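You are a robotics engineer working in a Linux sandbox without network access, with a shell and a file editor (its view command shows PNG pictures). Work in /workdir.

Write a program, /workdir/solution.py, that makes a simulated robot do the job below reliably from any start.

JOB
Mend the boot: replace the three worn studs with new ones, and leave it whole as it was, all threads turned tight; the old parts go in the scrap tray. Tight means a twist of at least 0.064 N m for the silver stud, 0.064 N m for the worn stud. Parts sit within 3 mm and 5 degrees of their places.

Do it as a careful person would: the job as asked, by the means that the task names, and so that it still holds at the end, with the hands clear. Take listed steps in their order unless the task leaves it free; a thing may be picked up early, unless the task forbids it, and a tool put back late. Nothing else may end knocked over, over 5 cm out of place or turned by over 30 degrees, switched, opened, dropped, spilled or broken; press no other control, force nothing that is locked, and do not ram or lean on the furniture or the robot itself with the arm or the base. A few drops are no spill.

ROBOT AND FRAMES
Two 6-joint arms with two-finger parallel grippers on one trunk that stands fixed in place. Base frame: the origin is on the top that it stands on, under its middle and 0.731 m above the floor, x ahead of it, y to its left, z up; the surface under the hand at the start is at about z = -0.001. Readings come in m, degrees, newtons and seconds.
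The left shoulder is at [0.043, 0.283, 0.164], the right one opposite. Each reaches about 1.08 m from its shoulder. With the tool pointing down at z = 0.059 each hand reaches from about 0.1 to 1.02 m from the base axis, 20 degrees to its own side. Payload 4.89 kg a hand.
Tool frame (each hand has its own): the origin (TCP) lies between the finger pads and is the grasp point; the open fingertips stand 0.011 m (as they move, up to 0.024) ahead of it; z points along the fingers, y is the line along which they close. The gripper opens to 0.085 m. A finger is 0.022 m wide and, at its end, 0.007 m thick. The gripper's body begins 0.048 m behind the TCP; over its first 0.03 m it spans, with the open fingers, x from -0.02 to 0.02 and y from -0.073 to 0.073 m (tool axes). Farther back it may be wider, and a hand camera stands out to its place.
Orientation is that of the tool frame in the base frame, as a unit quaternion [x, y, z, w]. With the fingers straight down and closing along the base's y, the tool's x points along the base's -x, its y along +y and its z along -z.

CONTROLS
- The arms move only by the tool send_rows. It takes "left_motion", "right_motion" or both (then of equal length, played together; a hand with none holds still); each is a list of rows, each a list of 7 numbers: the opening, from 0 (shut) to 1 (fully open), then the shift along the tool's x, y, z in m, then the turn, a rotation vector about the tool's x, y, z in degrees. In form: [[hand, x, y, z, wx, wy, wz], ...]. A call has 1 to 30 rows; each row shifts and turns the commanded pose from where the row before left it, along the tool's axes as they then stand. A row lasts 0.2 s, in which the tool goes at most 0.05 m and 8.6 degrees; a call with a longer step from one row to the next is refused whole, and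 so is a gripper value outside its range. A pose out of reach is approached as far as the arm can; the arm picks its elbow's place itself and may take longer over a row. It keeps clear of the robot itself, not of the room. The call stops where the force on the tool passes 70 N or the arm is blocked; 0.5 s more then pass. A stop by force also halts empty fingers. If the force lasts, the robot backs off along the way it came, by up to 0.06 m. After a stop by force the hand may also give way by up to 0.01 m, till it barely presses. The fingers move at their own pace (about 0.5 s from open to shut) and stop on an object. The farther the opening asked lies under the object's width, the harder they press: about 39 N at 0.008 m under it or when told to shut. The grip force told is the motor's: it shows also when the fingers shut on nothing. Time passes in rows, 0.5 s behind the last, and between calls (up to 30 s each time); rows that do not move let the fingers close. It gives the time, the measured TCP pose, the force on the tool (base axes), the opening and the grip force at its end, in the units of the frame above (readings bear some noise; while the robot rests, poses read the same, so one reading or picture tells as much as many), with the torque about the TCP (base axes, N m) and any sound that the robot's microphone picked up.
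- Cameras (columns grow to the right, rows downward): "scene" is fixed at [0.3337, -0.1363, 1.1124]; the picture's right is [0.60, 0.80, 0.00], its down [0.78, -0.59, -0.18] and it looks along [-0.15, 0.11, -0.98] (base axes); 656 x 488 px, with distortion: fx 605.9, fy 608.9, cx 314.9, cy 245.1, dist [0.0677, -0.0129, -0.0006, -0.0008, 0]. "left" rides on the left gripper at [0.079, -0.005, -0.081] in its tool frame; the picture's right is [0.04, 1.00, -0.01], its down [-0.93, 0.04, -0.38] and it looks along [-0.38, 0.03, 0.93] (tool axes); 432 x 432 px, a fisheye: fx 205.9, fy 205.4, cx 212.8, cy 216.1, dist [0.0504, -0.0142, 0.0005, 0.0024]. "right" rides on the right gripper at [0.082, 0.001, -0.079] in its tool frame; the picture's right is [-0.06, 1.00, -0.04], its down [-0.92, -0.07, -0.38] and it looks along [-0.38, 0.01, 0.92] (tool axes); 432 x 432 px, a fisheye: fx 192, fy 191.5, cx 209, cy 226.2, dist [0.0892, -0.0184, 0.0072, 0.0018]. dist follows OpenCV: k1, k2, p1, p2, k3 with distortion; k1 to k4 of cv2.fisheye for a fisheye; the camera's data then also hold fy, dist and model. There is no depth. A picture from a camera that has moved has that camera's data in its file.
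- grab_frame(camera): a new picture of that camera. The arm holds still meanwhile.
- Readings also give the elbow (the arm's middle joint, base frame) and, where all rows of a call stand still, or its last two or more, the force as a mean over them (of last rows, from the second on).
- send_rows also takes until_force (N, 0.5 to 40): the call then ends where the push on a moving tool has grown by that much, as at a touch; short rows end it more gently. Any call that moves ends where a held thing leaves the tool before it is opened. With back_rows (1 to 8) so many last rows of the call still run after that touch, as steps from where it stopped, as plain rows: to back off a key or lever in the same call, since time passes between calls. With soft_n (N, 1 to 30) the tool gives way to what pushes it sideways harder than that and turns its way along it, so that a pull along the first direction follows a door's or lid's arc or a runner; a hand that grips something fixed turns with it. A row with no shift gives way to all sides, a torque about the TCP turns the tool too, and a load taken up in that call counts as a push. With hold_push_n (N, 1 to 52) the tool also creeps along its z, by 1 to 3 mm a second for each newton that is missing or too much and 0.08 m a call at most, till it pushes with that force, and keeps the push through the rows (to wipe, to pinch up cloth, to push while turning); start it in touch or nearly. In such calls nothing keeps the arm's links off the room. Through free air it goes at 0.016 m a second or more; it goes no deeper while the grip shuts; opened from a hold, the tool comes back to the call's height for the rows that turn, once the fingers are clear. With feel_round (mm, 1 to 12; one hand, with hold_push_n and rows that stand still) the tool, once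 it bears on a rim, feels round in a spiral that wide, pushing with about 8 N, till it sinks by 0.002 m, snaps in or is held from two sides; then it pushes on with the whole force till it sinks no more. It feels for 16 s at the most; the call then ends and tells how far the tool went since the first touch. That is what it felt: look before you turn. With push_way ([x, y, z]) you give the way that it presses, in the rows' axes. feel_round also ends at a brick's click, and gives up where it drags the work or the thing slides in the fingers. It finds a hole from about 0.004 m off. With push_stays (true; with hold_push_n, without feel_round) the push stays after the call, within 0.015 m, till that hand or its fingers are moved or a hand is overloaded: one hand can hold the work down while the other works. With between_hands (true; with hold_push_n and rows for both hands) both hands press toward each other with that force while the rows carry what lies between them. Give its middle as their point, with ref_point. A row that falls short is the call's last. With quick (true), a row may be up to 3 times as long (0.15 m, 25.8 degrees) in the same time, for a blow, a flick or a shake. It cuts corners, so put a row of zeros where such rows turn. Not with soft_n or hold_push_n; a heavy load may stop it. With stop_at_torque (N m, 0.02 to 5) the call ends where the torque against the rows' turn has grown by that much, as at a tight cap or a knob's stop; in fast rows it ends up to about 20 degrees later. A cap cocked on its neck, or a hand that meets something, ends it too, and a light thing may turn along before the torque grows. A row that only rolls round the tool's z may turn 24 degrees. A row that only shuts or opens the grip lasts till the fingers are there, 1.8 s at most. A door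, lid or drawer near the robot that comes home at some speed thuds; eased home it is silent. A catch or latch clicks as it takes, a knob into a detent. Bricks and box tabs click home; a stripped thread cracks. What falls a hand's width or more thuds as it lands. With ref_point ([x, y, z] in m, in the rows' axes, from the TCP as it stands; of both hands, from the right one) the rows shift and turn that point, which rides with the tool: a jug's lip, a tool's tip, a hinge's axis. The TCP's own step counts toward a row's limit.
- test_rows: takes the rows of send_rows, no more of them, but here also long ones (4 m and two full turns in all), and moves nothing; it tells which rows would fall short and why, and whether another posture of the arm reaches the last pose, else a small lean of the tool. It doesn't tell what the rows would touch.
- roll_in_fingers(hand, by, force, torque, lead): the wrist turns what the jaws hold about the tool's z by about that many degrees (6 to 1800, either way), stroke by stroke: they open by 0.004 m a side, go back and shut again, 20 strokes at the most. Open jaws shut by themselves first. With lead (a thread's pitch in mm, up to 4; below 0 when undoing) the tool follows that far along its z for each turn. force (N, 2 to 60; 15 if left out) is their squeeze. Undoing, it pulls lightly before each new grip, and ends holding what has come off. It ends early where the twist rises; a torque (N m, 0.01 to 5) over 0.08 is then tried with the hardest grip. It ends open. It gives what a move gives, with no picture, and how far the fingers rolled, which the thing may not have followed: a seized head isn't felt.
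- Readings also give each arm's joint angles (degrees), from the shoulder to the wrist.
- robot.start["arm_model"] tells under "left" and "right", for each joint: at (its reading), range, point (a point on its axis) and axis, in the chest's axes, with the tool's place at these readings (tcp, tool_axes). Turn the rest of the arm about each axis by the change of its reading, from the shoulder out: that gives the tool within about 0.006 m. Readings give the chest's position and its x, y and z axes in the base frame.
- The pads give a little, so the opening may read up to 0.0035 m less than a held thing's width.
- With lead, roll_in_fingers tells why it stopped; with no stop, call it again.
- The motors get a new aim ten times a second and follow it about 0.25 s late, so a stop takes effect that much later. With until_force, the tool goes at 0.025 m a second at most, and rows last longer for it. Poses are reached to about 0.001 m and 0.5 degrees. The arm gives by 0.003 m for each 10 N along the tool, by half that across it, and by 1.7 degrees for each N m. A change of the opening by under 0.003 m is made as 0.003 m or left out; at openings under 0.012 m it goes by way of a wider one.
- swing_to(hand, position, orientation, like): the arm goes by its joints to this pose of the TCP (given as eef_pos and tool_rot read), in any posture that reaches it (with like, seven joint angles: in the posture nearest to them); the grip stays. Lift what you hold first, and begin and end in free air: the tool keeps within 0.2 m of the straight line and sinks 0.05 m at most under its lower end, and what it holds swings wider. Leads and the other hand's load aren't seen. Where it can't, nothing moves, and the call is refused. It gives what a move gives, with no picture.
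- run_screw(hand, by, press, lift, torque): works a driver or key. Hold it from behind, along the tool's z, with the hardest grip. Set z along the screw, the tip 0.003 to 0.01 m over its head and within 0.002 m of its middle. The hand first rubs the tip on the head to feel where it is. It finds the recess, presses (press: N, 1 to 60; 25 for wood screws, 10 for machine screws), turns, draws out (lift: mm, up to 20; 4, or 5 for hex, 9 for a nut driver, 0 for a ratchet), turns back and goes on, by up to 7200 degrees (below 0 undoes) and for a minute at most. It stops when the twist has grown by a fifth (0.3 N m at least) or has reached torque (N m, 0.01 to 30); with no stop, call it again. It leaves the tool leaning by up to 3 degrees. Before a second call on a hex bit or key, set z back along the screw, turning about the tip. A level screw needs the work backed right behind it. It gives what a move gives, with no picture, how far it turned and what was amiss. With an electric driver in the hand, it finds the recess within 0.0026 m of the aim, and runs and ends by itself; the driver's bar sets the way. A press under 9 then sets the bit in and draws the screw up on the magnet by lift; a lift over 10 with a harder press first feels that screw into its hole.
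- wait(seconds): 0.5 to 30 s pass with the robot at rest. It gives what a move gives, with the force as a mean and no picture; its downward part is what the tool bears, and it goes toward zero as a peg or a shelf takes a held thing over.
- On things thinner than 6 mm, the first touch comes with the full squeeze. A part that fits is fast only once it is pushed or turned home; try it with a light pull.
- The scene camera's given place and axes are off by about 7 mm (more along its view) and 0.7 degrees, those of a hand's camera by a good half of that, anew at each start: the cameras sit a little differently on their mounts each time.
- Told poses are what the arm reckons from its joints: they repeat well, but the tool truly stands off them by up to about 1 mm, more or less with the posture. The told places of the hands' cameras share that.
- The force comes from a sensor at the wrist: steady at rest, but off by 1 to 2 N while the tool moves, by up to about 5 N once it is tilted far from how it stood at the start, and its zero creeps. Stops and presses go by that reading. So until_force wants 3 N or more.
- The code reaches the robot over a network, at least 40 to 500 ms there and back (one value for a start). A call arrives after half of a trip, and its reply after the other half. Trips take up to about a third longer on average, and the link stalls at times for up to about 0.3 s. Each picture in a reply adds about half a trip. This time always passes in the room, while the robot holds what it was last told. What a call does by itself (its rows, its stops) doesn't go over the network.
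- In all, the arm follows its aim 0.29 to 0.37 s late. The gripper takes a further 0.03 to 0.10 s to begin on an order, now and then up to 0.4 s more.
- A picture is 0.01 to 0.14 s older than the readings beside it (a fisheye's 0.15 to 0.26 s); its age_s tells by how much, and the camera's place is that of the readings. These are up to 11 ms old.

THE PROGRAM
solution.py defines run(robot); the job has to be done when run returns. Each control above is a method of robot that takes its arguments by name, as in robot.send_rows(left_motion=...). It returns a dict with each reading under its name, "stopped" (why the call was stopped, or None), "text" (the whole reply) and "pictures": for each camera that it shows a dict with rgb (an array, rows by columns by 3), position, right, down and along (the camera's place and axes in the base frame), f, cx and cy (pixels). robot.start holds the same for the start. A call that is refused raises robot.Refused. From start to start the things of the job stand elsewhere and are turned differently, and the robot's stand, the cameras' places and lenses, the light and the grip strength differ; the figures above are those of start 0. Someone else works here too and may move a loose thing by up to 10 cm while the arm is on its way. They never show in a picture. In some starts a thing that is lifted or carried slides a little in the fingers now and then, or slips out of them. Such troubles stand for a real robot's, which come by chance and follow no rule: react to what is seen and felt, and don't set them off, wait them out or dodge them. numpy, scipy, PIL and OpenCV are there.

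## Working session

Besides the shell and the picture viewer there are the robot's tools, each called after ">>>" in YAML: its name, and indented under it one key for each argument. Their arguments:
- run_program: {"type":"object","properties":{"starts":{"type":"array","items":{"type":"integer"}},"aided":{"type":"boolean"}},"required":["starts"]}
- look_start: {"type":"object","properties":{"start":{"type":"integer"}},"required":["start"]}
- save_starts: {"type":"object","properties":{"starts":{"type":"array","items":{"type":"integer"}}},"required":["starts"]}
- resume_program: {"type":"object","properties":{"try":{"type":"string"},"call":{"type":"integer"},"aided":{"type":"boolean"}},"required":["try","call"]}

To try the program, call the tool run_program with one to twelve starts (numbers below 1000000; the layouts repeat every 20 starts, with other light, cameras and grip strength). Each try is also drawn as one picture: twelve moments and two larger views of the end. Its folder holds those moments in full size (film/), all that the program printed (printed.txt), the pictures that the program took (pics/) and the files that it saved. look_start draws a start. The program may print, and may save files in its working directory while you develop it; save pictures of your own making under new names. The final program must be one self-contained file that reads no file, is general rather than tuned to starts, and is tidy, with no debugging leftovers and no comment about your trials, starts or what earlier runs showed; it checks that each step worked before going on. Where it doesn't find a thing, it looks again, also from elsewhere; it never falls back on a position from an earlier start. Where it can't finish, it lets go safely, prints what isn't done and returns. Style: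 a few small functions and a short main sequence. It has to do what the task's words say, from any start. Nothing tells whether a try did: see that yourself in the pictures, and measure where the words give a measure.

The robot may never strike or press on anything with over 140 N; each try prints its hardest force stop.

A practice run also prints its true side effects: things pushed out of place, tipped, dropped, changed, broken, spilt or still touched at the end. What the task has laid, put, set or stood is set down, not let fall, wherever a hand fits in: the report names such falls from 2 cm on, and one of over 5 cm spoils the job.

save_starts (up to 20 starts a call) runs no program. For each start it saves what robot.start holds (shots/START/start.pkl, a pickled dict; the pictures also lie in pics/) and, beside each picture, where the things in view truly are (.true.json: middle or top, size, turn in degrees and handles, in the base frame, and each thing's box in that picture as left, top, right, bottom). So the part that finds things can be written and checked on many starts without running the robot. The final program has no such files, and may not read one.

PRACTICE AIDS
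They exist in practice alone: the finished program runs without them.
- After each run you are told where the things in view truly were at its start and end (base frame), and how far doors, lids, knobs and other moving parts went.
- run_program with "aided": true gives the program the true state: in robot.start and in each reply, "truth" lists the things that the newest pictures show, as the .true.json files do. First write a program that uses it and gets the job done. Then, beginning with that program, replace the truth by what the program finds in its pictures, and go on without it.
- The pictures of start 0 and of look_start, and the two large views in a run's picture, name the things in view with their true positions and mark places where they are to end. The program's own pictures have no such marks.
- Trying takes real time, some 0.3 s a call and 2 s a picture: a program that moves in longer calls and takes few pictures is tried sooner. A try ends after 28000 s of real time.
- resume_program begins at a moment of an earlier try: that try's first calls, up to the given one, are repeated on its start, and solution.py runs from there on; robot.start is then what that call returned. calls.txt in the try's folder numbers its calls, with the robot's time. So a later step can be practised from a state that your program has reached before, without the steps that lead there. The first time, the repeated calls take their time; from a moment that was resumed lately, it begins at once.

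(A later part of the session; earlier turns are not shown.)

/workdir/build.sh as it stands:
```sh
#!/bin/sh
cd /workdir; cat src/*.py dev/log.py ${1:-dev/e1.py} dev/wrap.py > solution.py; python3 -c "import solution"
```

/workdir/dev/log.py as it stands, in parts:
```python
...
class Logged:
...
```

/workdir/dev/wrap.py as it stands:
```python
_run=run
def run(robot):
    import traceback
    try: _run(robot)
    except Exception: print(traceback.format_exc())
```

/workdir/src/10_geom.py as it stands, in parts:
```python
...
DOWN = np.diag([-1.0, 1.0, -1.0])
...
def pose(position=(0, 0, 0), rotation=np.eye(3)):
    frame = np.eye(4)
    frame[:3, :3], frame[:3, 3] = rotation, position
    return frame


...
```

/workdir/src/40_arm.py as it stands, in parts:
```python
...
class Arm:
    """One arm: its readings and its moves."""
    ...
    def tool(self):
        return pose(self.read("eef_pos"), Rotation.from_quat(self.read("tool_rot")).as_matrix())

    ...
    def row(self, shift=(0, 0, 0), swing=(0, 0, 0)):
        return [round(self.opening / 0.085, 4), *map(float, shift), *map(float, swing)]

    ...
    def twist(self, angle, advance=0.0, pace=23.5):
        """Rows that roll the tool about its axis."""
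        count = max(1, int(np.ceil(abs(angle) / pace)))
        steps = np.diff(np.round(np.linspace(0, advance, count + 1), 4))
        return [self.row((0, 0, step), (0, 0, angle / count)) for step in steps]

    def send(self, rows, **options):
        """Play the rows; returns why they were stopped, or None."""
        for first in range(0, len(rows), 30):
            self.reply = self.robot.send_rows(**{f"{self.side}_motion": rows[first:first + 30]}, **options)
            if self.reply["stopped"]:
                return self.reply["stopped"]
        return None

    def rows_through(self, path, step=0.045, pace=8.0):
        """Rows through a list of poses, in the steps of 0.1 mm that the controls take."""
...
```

View /workdir/tmp/a.png

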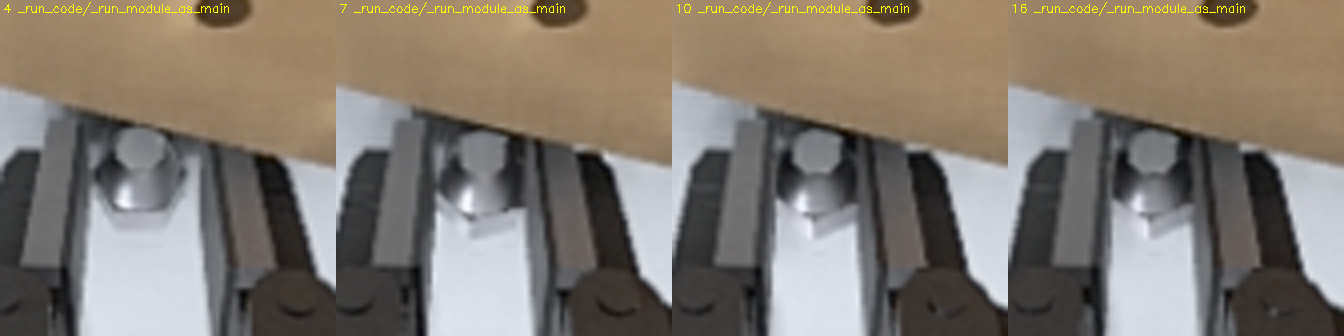

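```bash
cd /workdir && cat > dev/e2.py <<'E'
def run(robot):
    robot=Logged(robot,False)
    a=Arm(robot,'left'); C=[a.tool]
    def mv(rows,tag=''):
        for r in rows: C[0]=C[0]@pose(r[1:4],Rotation.from_rotvec(r[4:],degrees=True).as_matrix())
        a.send(rows); e=(a.tool-C[0])[:3,3]*1e4; w=Rotation.from_matrix(a.tool[:3,:3]@C[0][:3,:3].T).as_rotvec(degrees=True)*10
        print(tag+'(%.0f %.0f %.0f|%.0f %.0f %.0f)'%(*e,*w),end=' ')
    mv(a.rows_through([pose([0.42,0.2,0.2],DOWN)]),'go')
    for name,d,n in (('zero',(0,0,0),4),('x0.1',(0.0001,0,0),8),('x0.3',(0.0003,0,0),6),('-x0.3',(-0.0003,0,0),6),('z1',(0,0,0.001),6),('z10',(0,0,0.01),5),('-z10',(0,0,-0.01),5)):
        print('\n',name,end=' ')
        for i in range(n): mv([a.row(d)])
    print('\n roll',end=' ')
    for i in range(5): mv(a.twist(20))
    print('\n wait',end=' ')
    for i in range(3): a.reply=robot.wait(seconds=1); print(a.tool[:3,3],end=' ')
E
./build.sh dev/e2.py
```

```text
(no output)
```

>>> run_program:
  starts: [2]
  aided: true

```text
start 2: the program ran to its end; ended at 50 s after 49 calls; force stops 0; side effects: none; picture: runs/020_start2/film.png
truly, at the start (base frame, m): silver stud middle [0.137, -0.179, 0.006], turned 25.0 degrees; silver stud middle [0.272, 0.164, 0.152], turned -91.0 degrees; silver stud middle [0.221, 0.038, 0.152], turned -91.0 degrees; silver stud middle [0.196, -0.208, 0.023], turned -155.0 degrees; silver stud middle [0.257, -0.276, 0.006], turned 9.0 degrees; silver stud middle [0.27, -0.022, 0.152], turned -91.0 degrees; worn stud middle [0.231, 0.164, 0.152], turned -91.0 degrees; worn stud middle [0.279, 0.037, 0.152], turned -91.0 degrees; worn stud middle [0.224, -0.022, 0.152], turned -91.0 degrees; scrap tray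 top [0.302, -0.155, 0.003], turned -85.0 degrees; rugby boot middle [0.251, 0.066, 0.072], turned -91.0 degrees
truly, at the end (base frame, m): silver stud middle [0.137, -0.179, 0.006], turned 25.0 degrees; silver stud middle [0.272, 0.164, 0.152], turned -91.0 degrees; silver stud middle [0.221, 0.038, 0.152], turned -91.0 degrees; silver stud middle [0.196, -0.208, 0.023], turned -155.0 degrees; silver stud middle [0.257, -0.276, 0.006], turned 9.0 degrees; silver stud middle [0.27, -0.022, 0.152], turned -91.0 degrees; worn stud middle [0.231, 0.164, 0.152], turned -91.0 degrees; worn stud middle [0.279, 0.037, 0.152], turned -91.0 degrees; worn stud middle [0.224, -0.022, 0.152], turned -91.0 degrees; scrap tray top [0.302, -0.155, 0.003], turned -85.0 degrees; rugby boot middle [0.251, 0.066, 0.072], turned -91.0 degrees; scrap tray middle [0.302, -0.155, 0.01], turned -85.0 degrees
go(0 0 -5|-1 1 0) 
 zero (1 -1 -2|0 0 0) (1 -1 -2|0 0 0) (1 -1 -2|0 0 0) (1 -1 -2|0 0 0) 
 x0.1 (2 -1 -2|0 0 0) (3 -1 -2|0 0 0) (4 -1 -2|0 0 0) (5 -1 -2|0 0 0) (6 -1 -2|0 0 0) (7 -1 -2|0 0 0) (-3 -4 -3|0 0 0) (-2 -4 -3|0 0 0) 
 x0.3 (1 -4 -2|0 0 0) (4 -4 -3|0 0 0) (7 -4 -3|0 0 0) (2 -3 -4|0 0 0) (5 -3 -4|0 0 0) (8 -3 -4|0 0 0) 
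 -x0.3 (5 -3 -4|0 0 0) (2 -3 -4|0 0 0) (-1 -3 -4|0 0 0) (5 -2 -6|0 0 0) (2 -2 -6|0 0 0) (-1 -2 -5|0 0 0) 
 z1 (-1 -1 -5|0 0 0) (-2 -1 -7|0 0 0) (-2 -1 2|0 0 0) (-3 -4 -3|0 0 0) (-0 -3 -5|0 0 0) (-0 -2 4|0 0 0) 
 z10 (-2 -1 2|0 0 0) (2 0 -1|0 0 0) (-1 -1 -2|0 0 0) (3 -2 -4|0 0 0) (3 -5 -2|0 0 0) 
 -z10 (2 -4 -2|0 -1 0) (-1 -4 -1|0 0 0) (1 -2 -3|0 -1 0) (-3 -3 -7|0 -1 0) (-2 -1 -5|0 -1 0) 
 roll (-1 -2 -1|0 0 1) (-1 -2 -1|0 0 0) (-1 -2 -2|0 0 -0) (-1 -3 -3|0 0 -0) (-1 -3 -3|1 1 1) 
 wait [0.4191 0.1997 0.1937] [0.4191 0.1997 0.1937] [0.4191 0.1997 0.1937]
```

```bash
cd /workdir && ls . src dev runs && cat build.sh && cat src/00_head.py src/10_geom.py src/20_camera.py
```

```text
.:
build.sh
data
dev
pics
runs
shots
solution.py
src
start0
tmp

dev:
base.py
cam.py
collect.py
crop.py
e1.py
e2.py
feas.py
lib.py
log.py
mont.py
tips.py
wrap.py

runs:
002_start0
003_start0
004_start0
005_start0
006_start0
007_start0
008_start0
009_start0
010_start0
011_start0
012_start0
012_start1
012_start2
012_start3
013_start0
013_start10
013_start11
013_start12
013_start13
013_start14
013_start4
013_start5
013_start6
013_start7
013_start8
013_start9
014_start10
015_start10
015_start15
015_start16
015_start17
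015_start18
015_start19
016_start0
016_start10
016_start11
016_start16
016_start18
016_start4
017_start0
017_start10
017_start18
017_start4
018_start2
019_start2
020_start2

src:
00_head.py
10_geom.py
20_camera.py
30_see.py
40_arm.py
50_plan.py
60_survey.py
70_handle.py
#!/bin/sh
cd /workdir; cat src/*.py dev/log.py ${1:-dev/e1.py} dev/wrap.py > solution.py; python3 -c "import solution"
"""Replace the three worn studs of an upturned boot.

The right arm is stowed upright and the left arm does the work. Each worn stud is unscrewed and set
in the scrap tray. A new stud that lies on its side is first stood in the stud block, so that it can
be taken from above, screwed in and tightened. Lengths are in metres and angles in degrees.
"""
import itertools

import cv2
import numpy as np
from scipy import ndimage, optimize
from scipy.spatial.transform import Rotation

# The shapes of the things. A stud's height is counted from the underside of its hexagon.
FLATS, CORNERS, HEX_HEIGHT, STUD_HEIGHT = 0.0153, 0.0177, 0.009, 0.018
MIDDLE = 0.0056                          # the height of a standing stud's outline
THREAD_RADIUS, THREAD_LENGTH, PITCH = 0.0025, 0.006, 0.0008
STUD_OUTLINE = np.array([[x, s * y] for x, y in ((-10.5, 2.5), (-4.5, 8.85), (4.5, 8.85), (13.5, 4.2))
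                         for s in (-1, 1)]) / 1000
BLOCK_SIZE, BLOCK_HOLES = (0.15, 0.05, 0.018), (-0.0475, 0.0, 0.0475)
TRAY_SIZE, TRAY_FLOOR = (0.13, 0.09, 0.022), 0.004
SOLE_HEIGHT, SEAT_HEIGHT = 0.140, 0.147
SEATS = np.array([[-0.098, -0.0205], [-0.098, 0.0205], [0.0284, -0.0292], [0.0284, 0.0292],
                  [0.088, -0.0258], [0.088, 0.0202]])
SOLE = np.array([[-140, 0], [-131, -24], [-105, -35], [-25, -31], [10, -37], [50, -49], [95, -46], [125, -31],
                 [140, -3], [125, 24], [95, 41], [45, 49], [-30, 38], [-105, 37], [-131, 25]]) / 1000

FINGERTIP = 0.0237                      # ahead of the TCP while the jaws are on a stud
PAD_WIDTH, PAD_GAP = 0.022, 0.0007       # and the gap kept between a pad and the table
WIDE, LOOSE, HOLD = 0.030, 0.024, 0.009  # openings: to approach, between strokes, to hold
HOVER = 0.025                            # the height from which the hand sinks gently
X, Y, Z = np.eye(3)
DOWN = np.diag([-1.0, 1.0, -1.0])


class Setback(Exception):
    """A step did not work out."""


# ---------------------------------------------------------------- geometry

def turn(axis, angle):
    return cv2.Rodrigues(np.radians(angle) * axis)[0]


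def pose(position=(0, 0, 0), rotation=np.eye(3)):
    frame = np.eye(4)
    frame[:3, :3], frame[:3, 3] = rotation, position
    return frame


def spun(axis, angle):
    return pose(rotation=turn(axis, angle))


def lifted(frame, height):
    return pose(height * Z) @ frame


def apply(frame, points):
    return np.asarray(points) @ frame[:3, :3].T + frame[:3, 3]


def within(frame, points):
    return (points - frame[:3, 3]) @ frame[:3, :3]


def heading(vector):
    return np.degrees(np.arctan2(vector[1], vector[0]))


def gap(a, b):
    """Level distance between two points."""
    return np.hypot(a[0] - b[0], a[1] - b[1])


def between(a, b, share):
    swing = Rotation.from_matrix(a[:3, :3].T @ b[:3, :3]).as_rotvec()
    return pose(a[:3, 3] + share * (b[:3, 3] - a[:3, 3]),
                a[:3, :3] @ Rotation.from_rotvec(share * swing).as_matrix())


def beads(a, b, radius, count):
    """Spheres (x, y, z, radius) along a line."""
    return np.column_stack([np.linspace(a, b, count), np.full(count, radius)])


def box(frame, low, high, rounding=0.0):
    low, high = np.array(low, float), np.array(high, float)
    return np.linalg.inv(frame @ pose((low + high) / 2)), (high - low) / 2, rounding


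class Obstacles:
    """A set of boxes to keep away from."""

    def __init__(self, boxes):
        self.frames, self.halves, self.roundings = (np.array(part) for part in zip(*boxes))

    def distance(self, points):
        local = points @ self.frames[:, :3, :3].transpose(0, 2, 1) + self.frames[:, None, :3, 3]
        out = np.abs(local) - self.halves[:, None]
        distance = np.linalg.norm(np.maximum(out, 0), axis=2) + np.minimum(out.max(axis=2), 0)
        return (distance - self.roundings[:, None]).min(axis=0)


class Linkage:
    """Kinematics of one arm, in the elbow-up posture that it starts in."""

    def __init__(self, start, side):
        model = start["arm_model"][side]
        point, axis = np.array(model["point"]), np.array(model["axis"])
        flat = point - np.outer(point @ axis[1], axis[1])
        self.sign = 1 if side == "right" else -1
        self.base = point[0] + start["chest position"]
        self.upper, self.fore = np.linalg.norm(flat[3] - flat[1]), np.linalg.norm(flat[4] - flat[3])
        self.offset = abs((point[5] - point[0]) @ axis[1])
        self.wrist = abs((point[6] - point[5]) @ axis[5])
        self.hand = abs((model["tcp"] - point[5]) @ axis[6])
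        self.limits = np.array(model["range"])[[0, 1, 3, 4, 5, 6]] + [2, -2]

    def chain(self, q):
        """The tool's pose, the elbow, the forearm's end and the sideways axis of the arm."""
        plane = turn(Z, self.sign * q[0])
        elbow = self.base + plane @ turn(Y, q[1]) @ Z * self.upper
        end = elbow + plane @ turn(Y, q[1] + q[2]) @ Z * self.fore
        wrist = plane @ turn(Y, q[1] + q[2] - q[3])
        axes = wrist @ turn(X, self.sign * (90 - q[4])) @ DOWN @ turn(Z, self.sign * q[5])
        side = self.sign * plane @ Y
        tcp = end + side * self.offset + wrist @ X * self.wrist + axes @ Z * self.hand
        return pose(tcp, axes), elbow, end, side

    def joints(self, tool):
        """The joint angles for a pose of the tool, or None where it is out of reach."""
        centre = tool[:3, 3] - tool[:3, 2] * self.hand - self.base
        if np.hypot(*centre[:2]) < 1.2 * self.offset:
            return None
        yaw = heading(centre) - self.sign * np.degrees(np.arcsin(self.offset / np.hypot(*centre[:2])))
        plane = turn(Z, -yaw)
        pitch, lean, roll = Rotation.from_matrix(plane @ tool[:3, :3] @ DOWN).as_euler("YXZ", degrees=True)
        ahead, _, up = plane @ centre - turn(Y, pitch) @ X * self.wrist
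        cosine = (ahead ** 2 + up ** 2 - self.upper ** 2 - self.fore ** 2) / (2 * self.upper * self.fore)
        if abs(cosine) > 0.96:
            return None
        bend = np.arccos(cosine)
        shoulder = np.degrees(np.arctan2(ahead, up)
                              - np.arctan2(self.fore * np.sin(bend), self.upper + self.fore * cosine))
        q = np.array([self.sign * yaw, shoulder, np.degrees(bend), shoulder + np.degrees(bend) - pitch,
                      90 - self.sign * lean, -self.sign * roll])
        return q if np.all((q > self.limits[:, 0]) & (q < self.limits[:, 1])) else None

    def spheres(self, q):
        tool, elbow, end, side = self.chain(q)
        knuckle, centre = end + side * self.offset, apply(tool, -Z * self.hand)
        return np.vstack([beads(self.base + side * self.offset, elbow + side * self.offset, 0.08, 6),
                          beads(elbow, elbow, 0.075, 1), beads(elbow, end, 0.05, 8),
                          beads(end - side * 0.02, knuckle, 0.053, 4),
                          beads(knuckle + 0.2 * (knuckle - centre), centre, 0.053, 3)])


def hand_spheres(opening, camera):
    """Spheres that cover the gripper and its camera, in the tool's frame."""
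    half = opening / 2
    tips = [[x, s * (half + 0.0035), FINGERTIP - 0.0035, 0.004] for s in (-1, 1) for x in (-0.0075, 0, 0.0075)]
    fingers = [[x, s * (half + 0.007), z, 0.008] for s in (-1, 1) for x in (-0.004, 0.004) for z in (0.008, -0.005)]
    links = [[0, s * y, z, 0.02] for s in (-1, 1) for y, z in ((0.032, -0.03), (0.044, -0.05), (0.054, -0.072))]
    body = [[0, 0, z, 0.044] for z in (-0.09, -0.125, -0.16, -0.2, -0.26)]
    plug = [[-0.052, y, z, 0.009] for y in (-0.015, 0.015) for z in (-0.092, -0.12)]
    return np.array(tips + fingers + links + body + plug + [[*apply(camera, -0.02 * Z), 0.027]])


# ---------------------------------------------------------------- seeing

class Camera:
    """A hand's fisheye camera; points are in the tool's frame."""

    def __init__(self, data, tool):
        axes = Rotation.from_matrix(np.column_stack([data["right"], data["down"], data["along"]]))
        self.lens, self.mount = data, np.linalg.inv(tool) @ pose(data["position"], axes.as_matrix())

    def pixels(self, points):
        x, y, z = np.moveaxis(within(self.mount, points), -1, 0)
        radius = np.hypot(x, y) + 1e-12
        angle = np.arctan2(radius, z)
        scale = angle * np.polyval([*self.lens["dist"][3::-1], 1], angle ** 2) / radius
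        return np.stack([self.lens["f"] * x * scale + self.lens["cx"],
                         self.lens["fy"] * y * scale + self.lens["cy"]], -1)

    def shows(self, pixels, margin=3):
        """Whether pixels lie in the part of the picture that the hand leaves free."""
        u, v = np.moveaxis(pixels, -1, 0)
        fingers = self.pixels([0.016, 0, FINGERTIP])[1]
        return ((np.hypot(u - self.lens["cx"], v - self.lens["cy"]) < 1.1 * self.lens["f"] - margin)
                & (np.minimum(u, v) > margin) & (u < len(self.lens["rgb"][0]) - margin) & (v < fingers - margin))


class Picture:
    """A hand camera's picture, with its colours taken against the mostly grey scene."""

    def __init__(self, rgb, camera, tool):
        self.camera, self.tool, self.eye = camera, tool, (tool @ camera.mount)[:3, 3]
        logs = np.log(np.asarray(rgb, np.float32) + 8)
        self.free = camera.shows(np.dstack(np.indices(logs.shape[:2])[::-1]))
        logs -= np.median(logs[self.free], axis=0)
        red, green, blue = cv2.split(logs)
        self.light, self.warm, self.yellow = (red + green + blue) / 3, red - blue, green - blue

    def pixels(self, points):
        return self.camera.pixels(within(self.tool, points))

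    def shows(self, points, margin=3):
        return self.camera.shows(self.pixels(points), margin)

    def slant(self, point):
        """The tangent of the angle at which a point is seen, from straight above."""
        return gap(self.eye, point) / (self.eye[2] - point[2])

    def at(self, image, points):
        """An image's values at a two-dimensional array of points."""
        return cv2.remap(image, self.pixels(points).astype(np.float32), None, cv2.INTER_LINEAR)


def grid(centre, reach, step):
    """A level square of points."""
    line = np.arange(-round(reach / step), round(reach / step) + 1) * step
    return centre + line[:, None, None] * X + line[None, :, None] * Y
```

```bash
cd /workdir && cat src/30_see.py src/40_arm.py
```

```text
def disc(radius, inner=-1.0):
    distance = np.linalg.norm(grid(0, radius, 1), axis=2)
    return (distance <= radius) & (distance > inner)


def table_map(picture, height, step=0.002):
    """Points of the work space at a height, and which of them are in the picture."""
    points = grid(np.array([0.25, 0, height]), 0.48, step)
    points = points[np.abs(points[:, 0, 0] - 0.25) < 0.32]
    return points, picture.shows(points)


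def find_knobs(picture, height):
    """(score, point) of all that stands out like a stud from a plain ground, the clearest first."""
    points, seen = table_map(picture, height)
    light = cv2.GaussianBlur(picture.at(picture.light, points), (0, 0), 0.8)
    edges = np.hypot(*np.gradient(light))
    bright = np.maximum(light - ndimage.percentile_filter(light, 75, footprint=disc(6.5, 5.5)), 0)
    busy = cv2.GaussianBlur(edges + bright / 2, (0, 0), 3)
    score = seen * (busy - ndimage.percentile_filter(edges, 70, footprint=disc(9.5, 8.5)))
    found = (busy == ndimage.maximum_filter(busy, 11)) & (score > 0.012)
    return sorted(zip(score[found], points[found]), key=lambda pair: -pair[0])


def find_box(picture, table, size, wooden):
    """The frame of the wooden block or of the red tray, and whether all of it was seen."""
    points, seen = table_map(picture, table + 0.6 * size[2])
    warm, yellow = (cv2.blur(picture.at(image, points), (3, 3)) for image in (picture.warm, picture.yellow))
    mask = ndimage.binary_opening(seen & (warm > 0.3) & ((yellow > 0.33 * warm) == wooden), disc(2.5))
    labels, count = ndimage.label(mask)
    areas = np.bincount(labels.ravel())[1:] * 0.002 ** 2
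    if not count or areas.max() < 0.15 * size[0] * size[1]:
        return None, False
    middle, sides, angle = cv2.minAreaRect(points[labels == areas.argmax() + 1][:, :2].astype(np.float32))
    excess = np.sort(sides)[::-1] - size[:2]
    frame = pose([*middle, table], turn(Z, (angle + 90 * (sides[0] < sides[1])) % 180))
    return frame, -0.008 < excess.min() and excess.max() < 0.02


def find_spot(picture, image, point, radius, reach):
    """A round patch near a point where the image is lower than around it.

    Returns its middle, its depth and, were it a hexagon, the heading of a corner.
    """
    points = grid(point, reach + 2 * radius, radius / 10)
    patch = picture.at(image, points)
    inner = cv2.filter2D(patch, -1, disc(7) / disc(7).sum())
    outer = ndimage.percentile_filter(patch, 30, footprint=disc(15.2, 14.8))
    score = np.where(np.linalg.norm(points - point, axis=2) <= reach, outer - inner, -np.inf)
    best = np.unravel_index(score.argmax(), score.shape)
    middle, depth = points[best], max(score[best], 1e-6)
    share = np.clip(2 - 3 * (patch - inner[best]) / depth, 0, 1) + 1e-9
    for _ in range(4):
        weight = share * (np.linalg.norm(points - middle, axis=2) < 1.5 * radius)
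        middle = np.tensordot(weight, points, 2) / weight.sum()
    sixfold = (weight * np.exp(6j * np.angle((points - middle) @ [1, 1j, 0]))).sum()
    return middle, depth, np.degrees(np.angle(sixfold)) / 6


def fit_edges(picture, edges, places, yaws, width):
    """The level frame, among places and yaws, in which a model's edges show best, and its score.

    An edge is (start, end, sign): to its left the thing is brighter (1), darker (-1) or either (0).
    """
    starts, ends, signs = (np.array(part) for part in zip(*edges))
    shares = np.linspace(0, 1, 2 + 84 // len(edges))[1:-1]
    points = np.vstack([starts + share * (ends - starts) for share in shares])
    left, signs = np.tile(np.cross(Z, ends - starts), (len(shares), 1)), np.tile(signs, len(shares))
    left *= width / np.linalg.norm(left, axis=1, keepdims=True)
    light, scores = np.where(picture.free, picture.light, np.nan), []
    for yaw in yaws:
        inside, outside = (picture.at(light, places[:, None] + apply(spun(Z, yaw), points + side))
                           for side in (left, -left))
        step = np.nan_to_num(np.tanh((inside - outside) / 0.1))
        scores.append(np.where(signs, signs * step, 0.7 * np.abs(step)).mean(axis=1))
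    i, j = np.unravel_index(np.argmax(scores), np.shape(scores))
    return pose(places[j], turn(Z, yaws[i])), scores[i][j]


def refit_edges(picture, edges, frame, width):
    places = grid(frame[:3, 3], 1.5 * width, width / 5).reshape(-1, 3)
    return fit_edges(picture, edges, places, heading(frame[:3, 0]) + np.arange(-8, 9), width)


def find_boot(picture, table):
    """The boot's frame, from the outline of its pale sole; or None."""
    corners = np.column_stack([SOLE, np.full(len(SOLE), SOLE_HEIGHT)])
    edges = [(a, b, 1) for a, b in zip(corners, np.roll(corners, -1, axis=0))]
    edges += [((x + 0.011 * s, y - 0.005 * s, SEAT_HEIGHT), (x + 0.011 * s, y + 0.005 * s, SEAT_HEIGHT), -1)
              for x, y in SEATS for s in (-1, 1)]
    points, seen = table_map(picture, table + SOLE_HEIGHT, 0.005)
    light = ndimage.grey_closing(picture.at(picture.light, points), 5)
    ridge = cv2.GaussianBlur(seen * np.tanh(ndimage.white_tophat(light, 19) / 0.15), (0, 0), 5)
    places = points[ridge >= np.percentile(ridge, 93)] - SOLE_HEIGHT * Z
    rough = [fit_edges(picture, edges, places, np.arange(first, first + 180, 4), 0.006)[0] for first in (0, 180)]
    boot, score = max((refit_edges(picture, edges, frame, 0.003) for frame in rough), key=lambda fit: fit[1])
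    return boot if score > 0.6 and picture.shows(apply(boot, corners)).mean() > 0.8 else None


def find_wall(picture, table):
    """A frame on the wall behind the table, from the dark crease at its foot; or None."""
    edges = [((0.01 * s, -0.1 * s, 0), (0.01 * s, 0.1 * s, 0), -1) for s in (-1, 1)]
    places = np.linspace([0.55, picture.eye[1], table], [0.85, picture.eye[1], table], 100)
    wall, score = fit_edges(picture, edges, places, np.arange(-12, 13), 0.01)
    print('wall',wall[:2,3],heading(wall[:3,0]),score)
    return wall @ pose(-0.015 * X) if score > 0.5 else None


def find_lying(picture, point, reach):
    """A new stud lying near a point: its frame (in the hexagon's middle, x to the tip) and a score."""
    a, b, h, r = CORNERS / 4, FLATS / 2, HEX_HEIGHT / 2, THREAD_RADIUS
    foot, tip = -h - THREAD_LENGTH, STUD_HEIGHT - h
    flank = [((h, a, b), (-h, a, b), 1), ((h, 2 * a, 0), (-h, 2 * a, 0), 0), ((-h, a, b), (-h, 2 * a, 0), 0),
             ((-h, r, 0), (foot, r, 0), -1), ((h, 0.0072, 0), (tip, 0.0045, 0), 0)]
    edges = flank + [(end * (1 - 2 * Y), start * (1 - 2 * Y), sign) for start, end, sign in flank] + [
        ((-h, a, b), (-h, -a, b), 1), ((h, a, b), (h, -a, b), 0), ((foot, r, 0), (foot, -r, 0), -1),
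        ((tip, 0.003, 0.002), (tip, -0.003, 0.002), 0)]
    rough, _ = fit_edges(picture, edges, grid(point, reach, 0.0008).reshape(-1, 3), np.arange(0, 360, 8), 0.0007)
    return refit_edges(picture, edges, rough, 0.0006)


# ---------------------------------------------------------------- moving

class Arm:
    """One arm: its readings and its moves."""

    def __init__(self, robot, side):
        self.robot, self.side, self.reply = robot, side, robot.start
        self.linkage = Linkage(robot.start, side)
        self.opening = min(self.width, 0.085)
        self.camera = Camera(robot.start["pictures"][side], self.tool)

    def read(self, name):
        return np.array(self.reply[f"{self.side}_{name}"])

    @property
    def tool(self):
        return pose(self.read("eef_pos"), Rotation.from_quat(self.read("tool_rot")).as_matrix())

    @property
    def joints(self):
        return self.read("joint angles")[[0, 1, 3, 4, 5, 6]]

    @property
    def width(self):
        return float(self.read("gripper_width"))

    @property
    def force(self):
        return self.read("mean force" if f"{self.side}_mean force" in self.reply else "ft_force")

    @property
    def roll(self):
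        """The wrist's angle, growing as a stud is screwed in."""
        return self.linkage.sign * self.joints[5]

    @property
    def holding(self):
        return self.read("finger_force") > 4 and self.width > self.opening + 0.002

    def row(self, shift=(0, 0, 0), swing=(0, 0, 0)):
        return [round(self.opening / 0.085, 4), *map(float, shift), *map(float, swing)]

    def jaws(self, opening):
        self.opening = opening
        return [self.row()]

    def twist(self, angle, advance=0.0, pace=23.5):
        """Rows that roll the tool about its axis."""
        count = max(1, int(np.ceil(abs(angle) / pace)))
        steps = np.diff(np.round(np.linspace(0, advance, count + 1), 4))
        return [self.row((0, 0, step), (0, 0, angle / count)) for step in steps]

    def send(self, rows, **options):
        """Play the rows; returns why they were stopped, or None."""
        for first in range(0, len(rows), 30):
            self.reply = self.robot.send_rows(**{f"{self.side}_motion": rows[first:first + 30]}, **options)
            if self.reply["stopped"]:
                return self.reply["stopped"]
        return None

    def rows_through(self, path, step=0.045, pace=8.0):
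        """Rows through a list of poses, in the steps of 0.1 mm that the controls take."""
        rows, here = [], self.tool
        for start, goal in zip([here] + path, path):
            count = int(np.ceil(row_count(start, goal, step, pace) + 1e-6))
            for i in range(count):
                move = np.linalg.inv(here) @ between(start, goal, (i + 1) / count)
                shift = np.round(move[:3, 3], 4)
                swing = np.round(Rotation.from_matrix(move[:3, :3]).as_rotvec(degrees=True), 2)
                here = here @ pose(shift, Rotation.from_rotvec(swing, degrees=True).as_matrix())
                rows.append(self.row(shift, swing))
        return rows

    def follow(self, path, step=0.045):
        stop = self.send(self.rows_through(path, step))
        if stop:
            raise Setback(stop)

    def settle(self, goal, tolerance=0.00025):
        """Move to a nearby pose and work off what the arm falls short or overshoots."""
        self.follow([goal], 0.01)
        for _ in range(3):
            if np.abs(self.tool[:3, 3] - goal[:3, 3]).max() > tolerance:
                self.follow([between(self.tool, goal, 0.6)])

    def lower(self, goal, beyond=0.0):
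        """Sink to a pose, or beyond it; returns how far above it something was met, or None."""
        heights = [*np.arange(self.tool[2, 3] - goal[2, 3], 0.004, -0.004), *np.arange(0.003, -beyond, -0.001), -beyond]
        met = self.send(self.rows_through([lifted(goal, height) for height in heights]), until_force=3.5)
        return self.tool[2, 3] - goal[2, 3] if met else None

    def sweep(self, start, goal):
        """Poses, each within a row of the last, along a straight line in joint space."""
        count = int(np.abs(goal - start).max() / 0.8) + 2
        fine = [self.linkage.chain(q)[0] for q in np.linspace(start, goal, count)]
        path = [fine[0]]
        for this, following in zip(fine[1:], fine[2:]):
            if row_count(path[-1], following) > 0.97:
                path.append(this)
        return path[1:] + [fine[-1]]

    def look(self):
        self.reply = self.robot.wait(seconds=0.5)
        return Picture(self.robot.grab_frame(camera=self.side)["pictures"][self.side]["rgb"], self.camera, self.tool)


def row_count(a, b, step=0.045, pace=8.0):
    angle = np.degrees(np.arccos(np.clip((np.trace(a[:3, :3].T @ b[:3, :3]) - 1) / 2, -1, 1)))
    return max(np.linalg.norm(b[:3, 3] - a[:3, 3]) / step, angle / pace)


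def stow(arm):
    """Draw the spare arm in, stand it upright and turn its shoulder away from the work."""
    for q in ([0, -20, 105, 85, 90, 0], [0, -42, 105, 63, 90, 0], [0, -10, 18, 8, 90, 90],
              [40, 0, 18, 18, 90, 90], [90, 0, 18, 18, 90, 90]):
        arm.follow(arm.sweep(arm.joints, np.array(q, float)))
    if np.abs(arm.joints - q).max() > 5:
        raise Setback("the spare arm did not reach its place")
```

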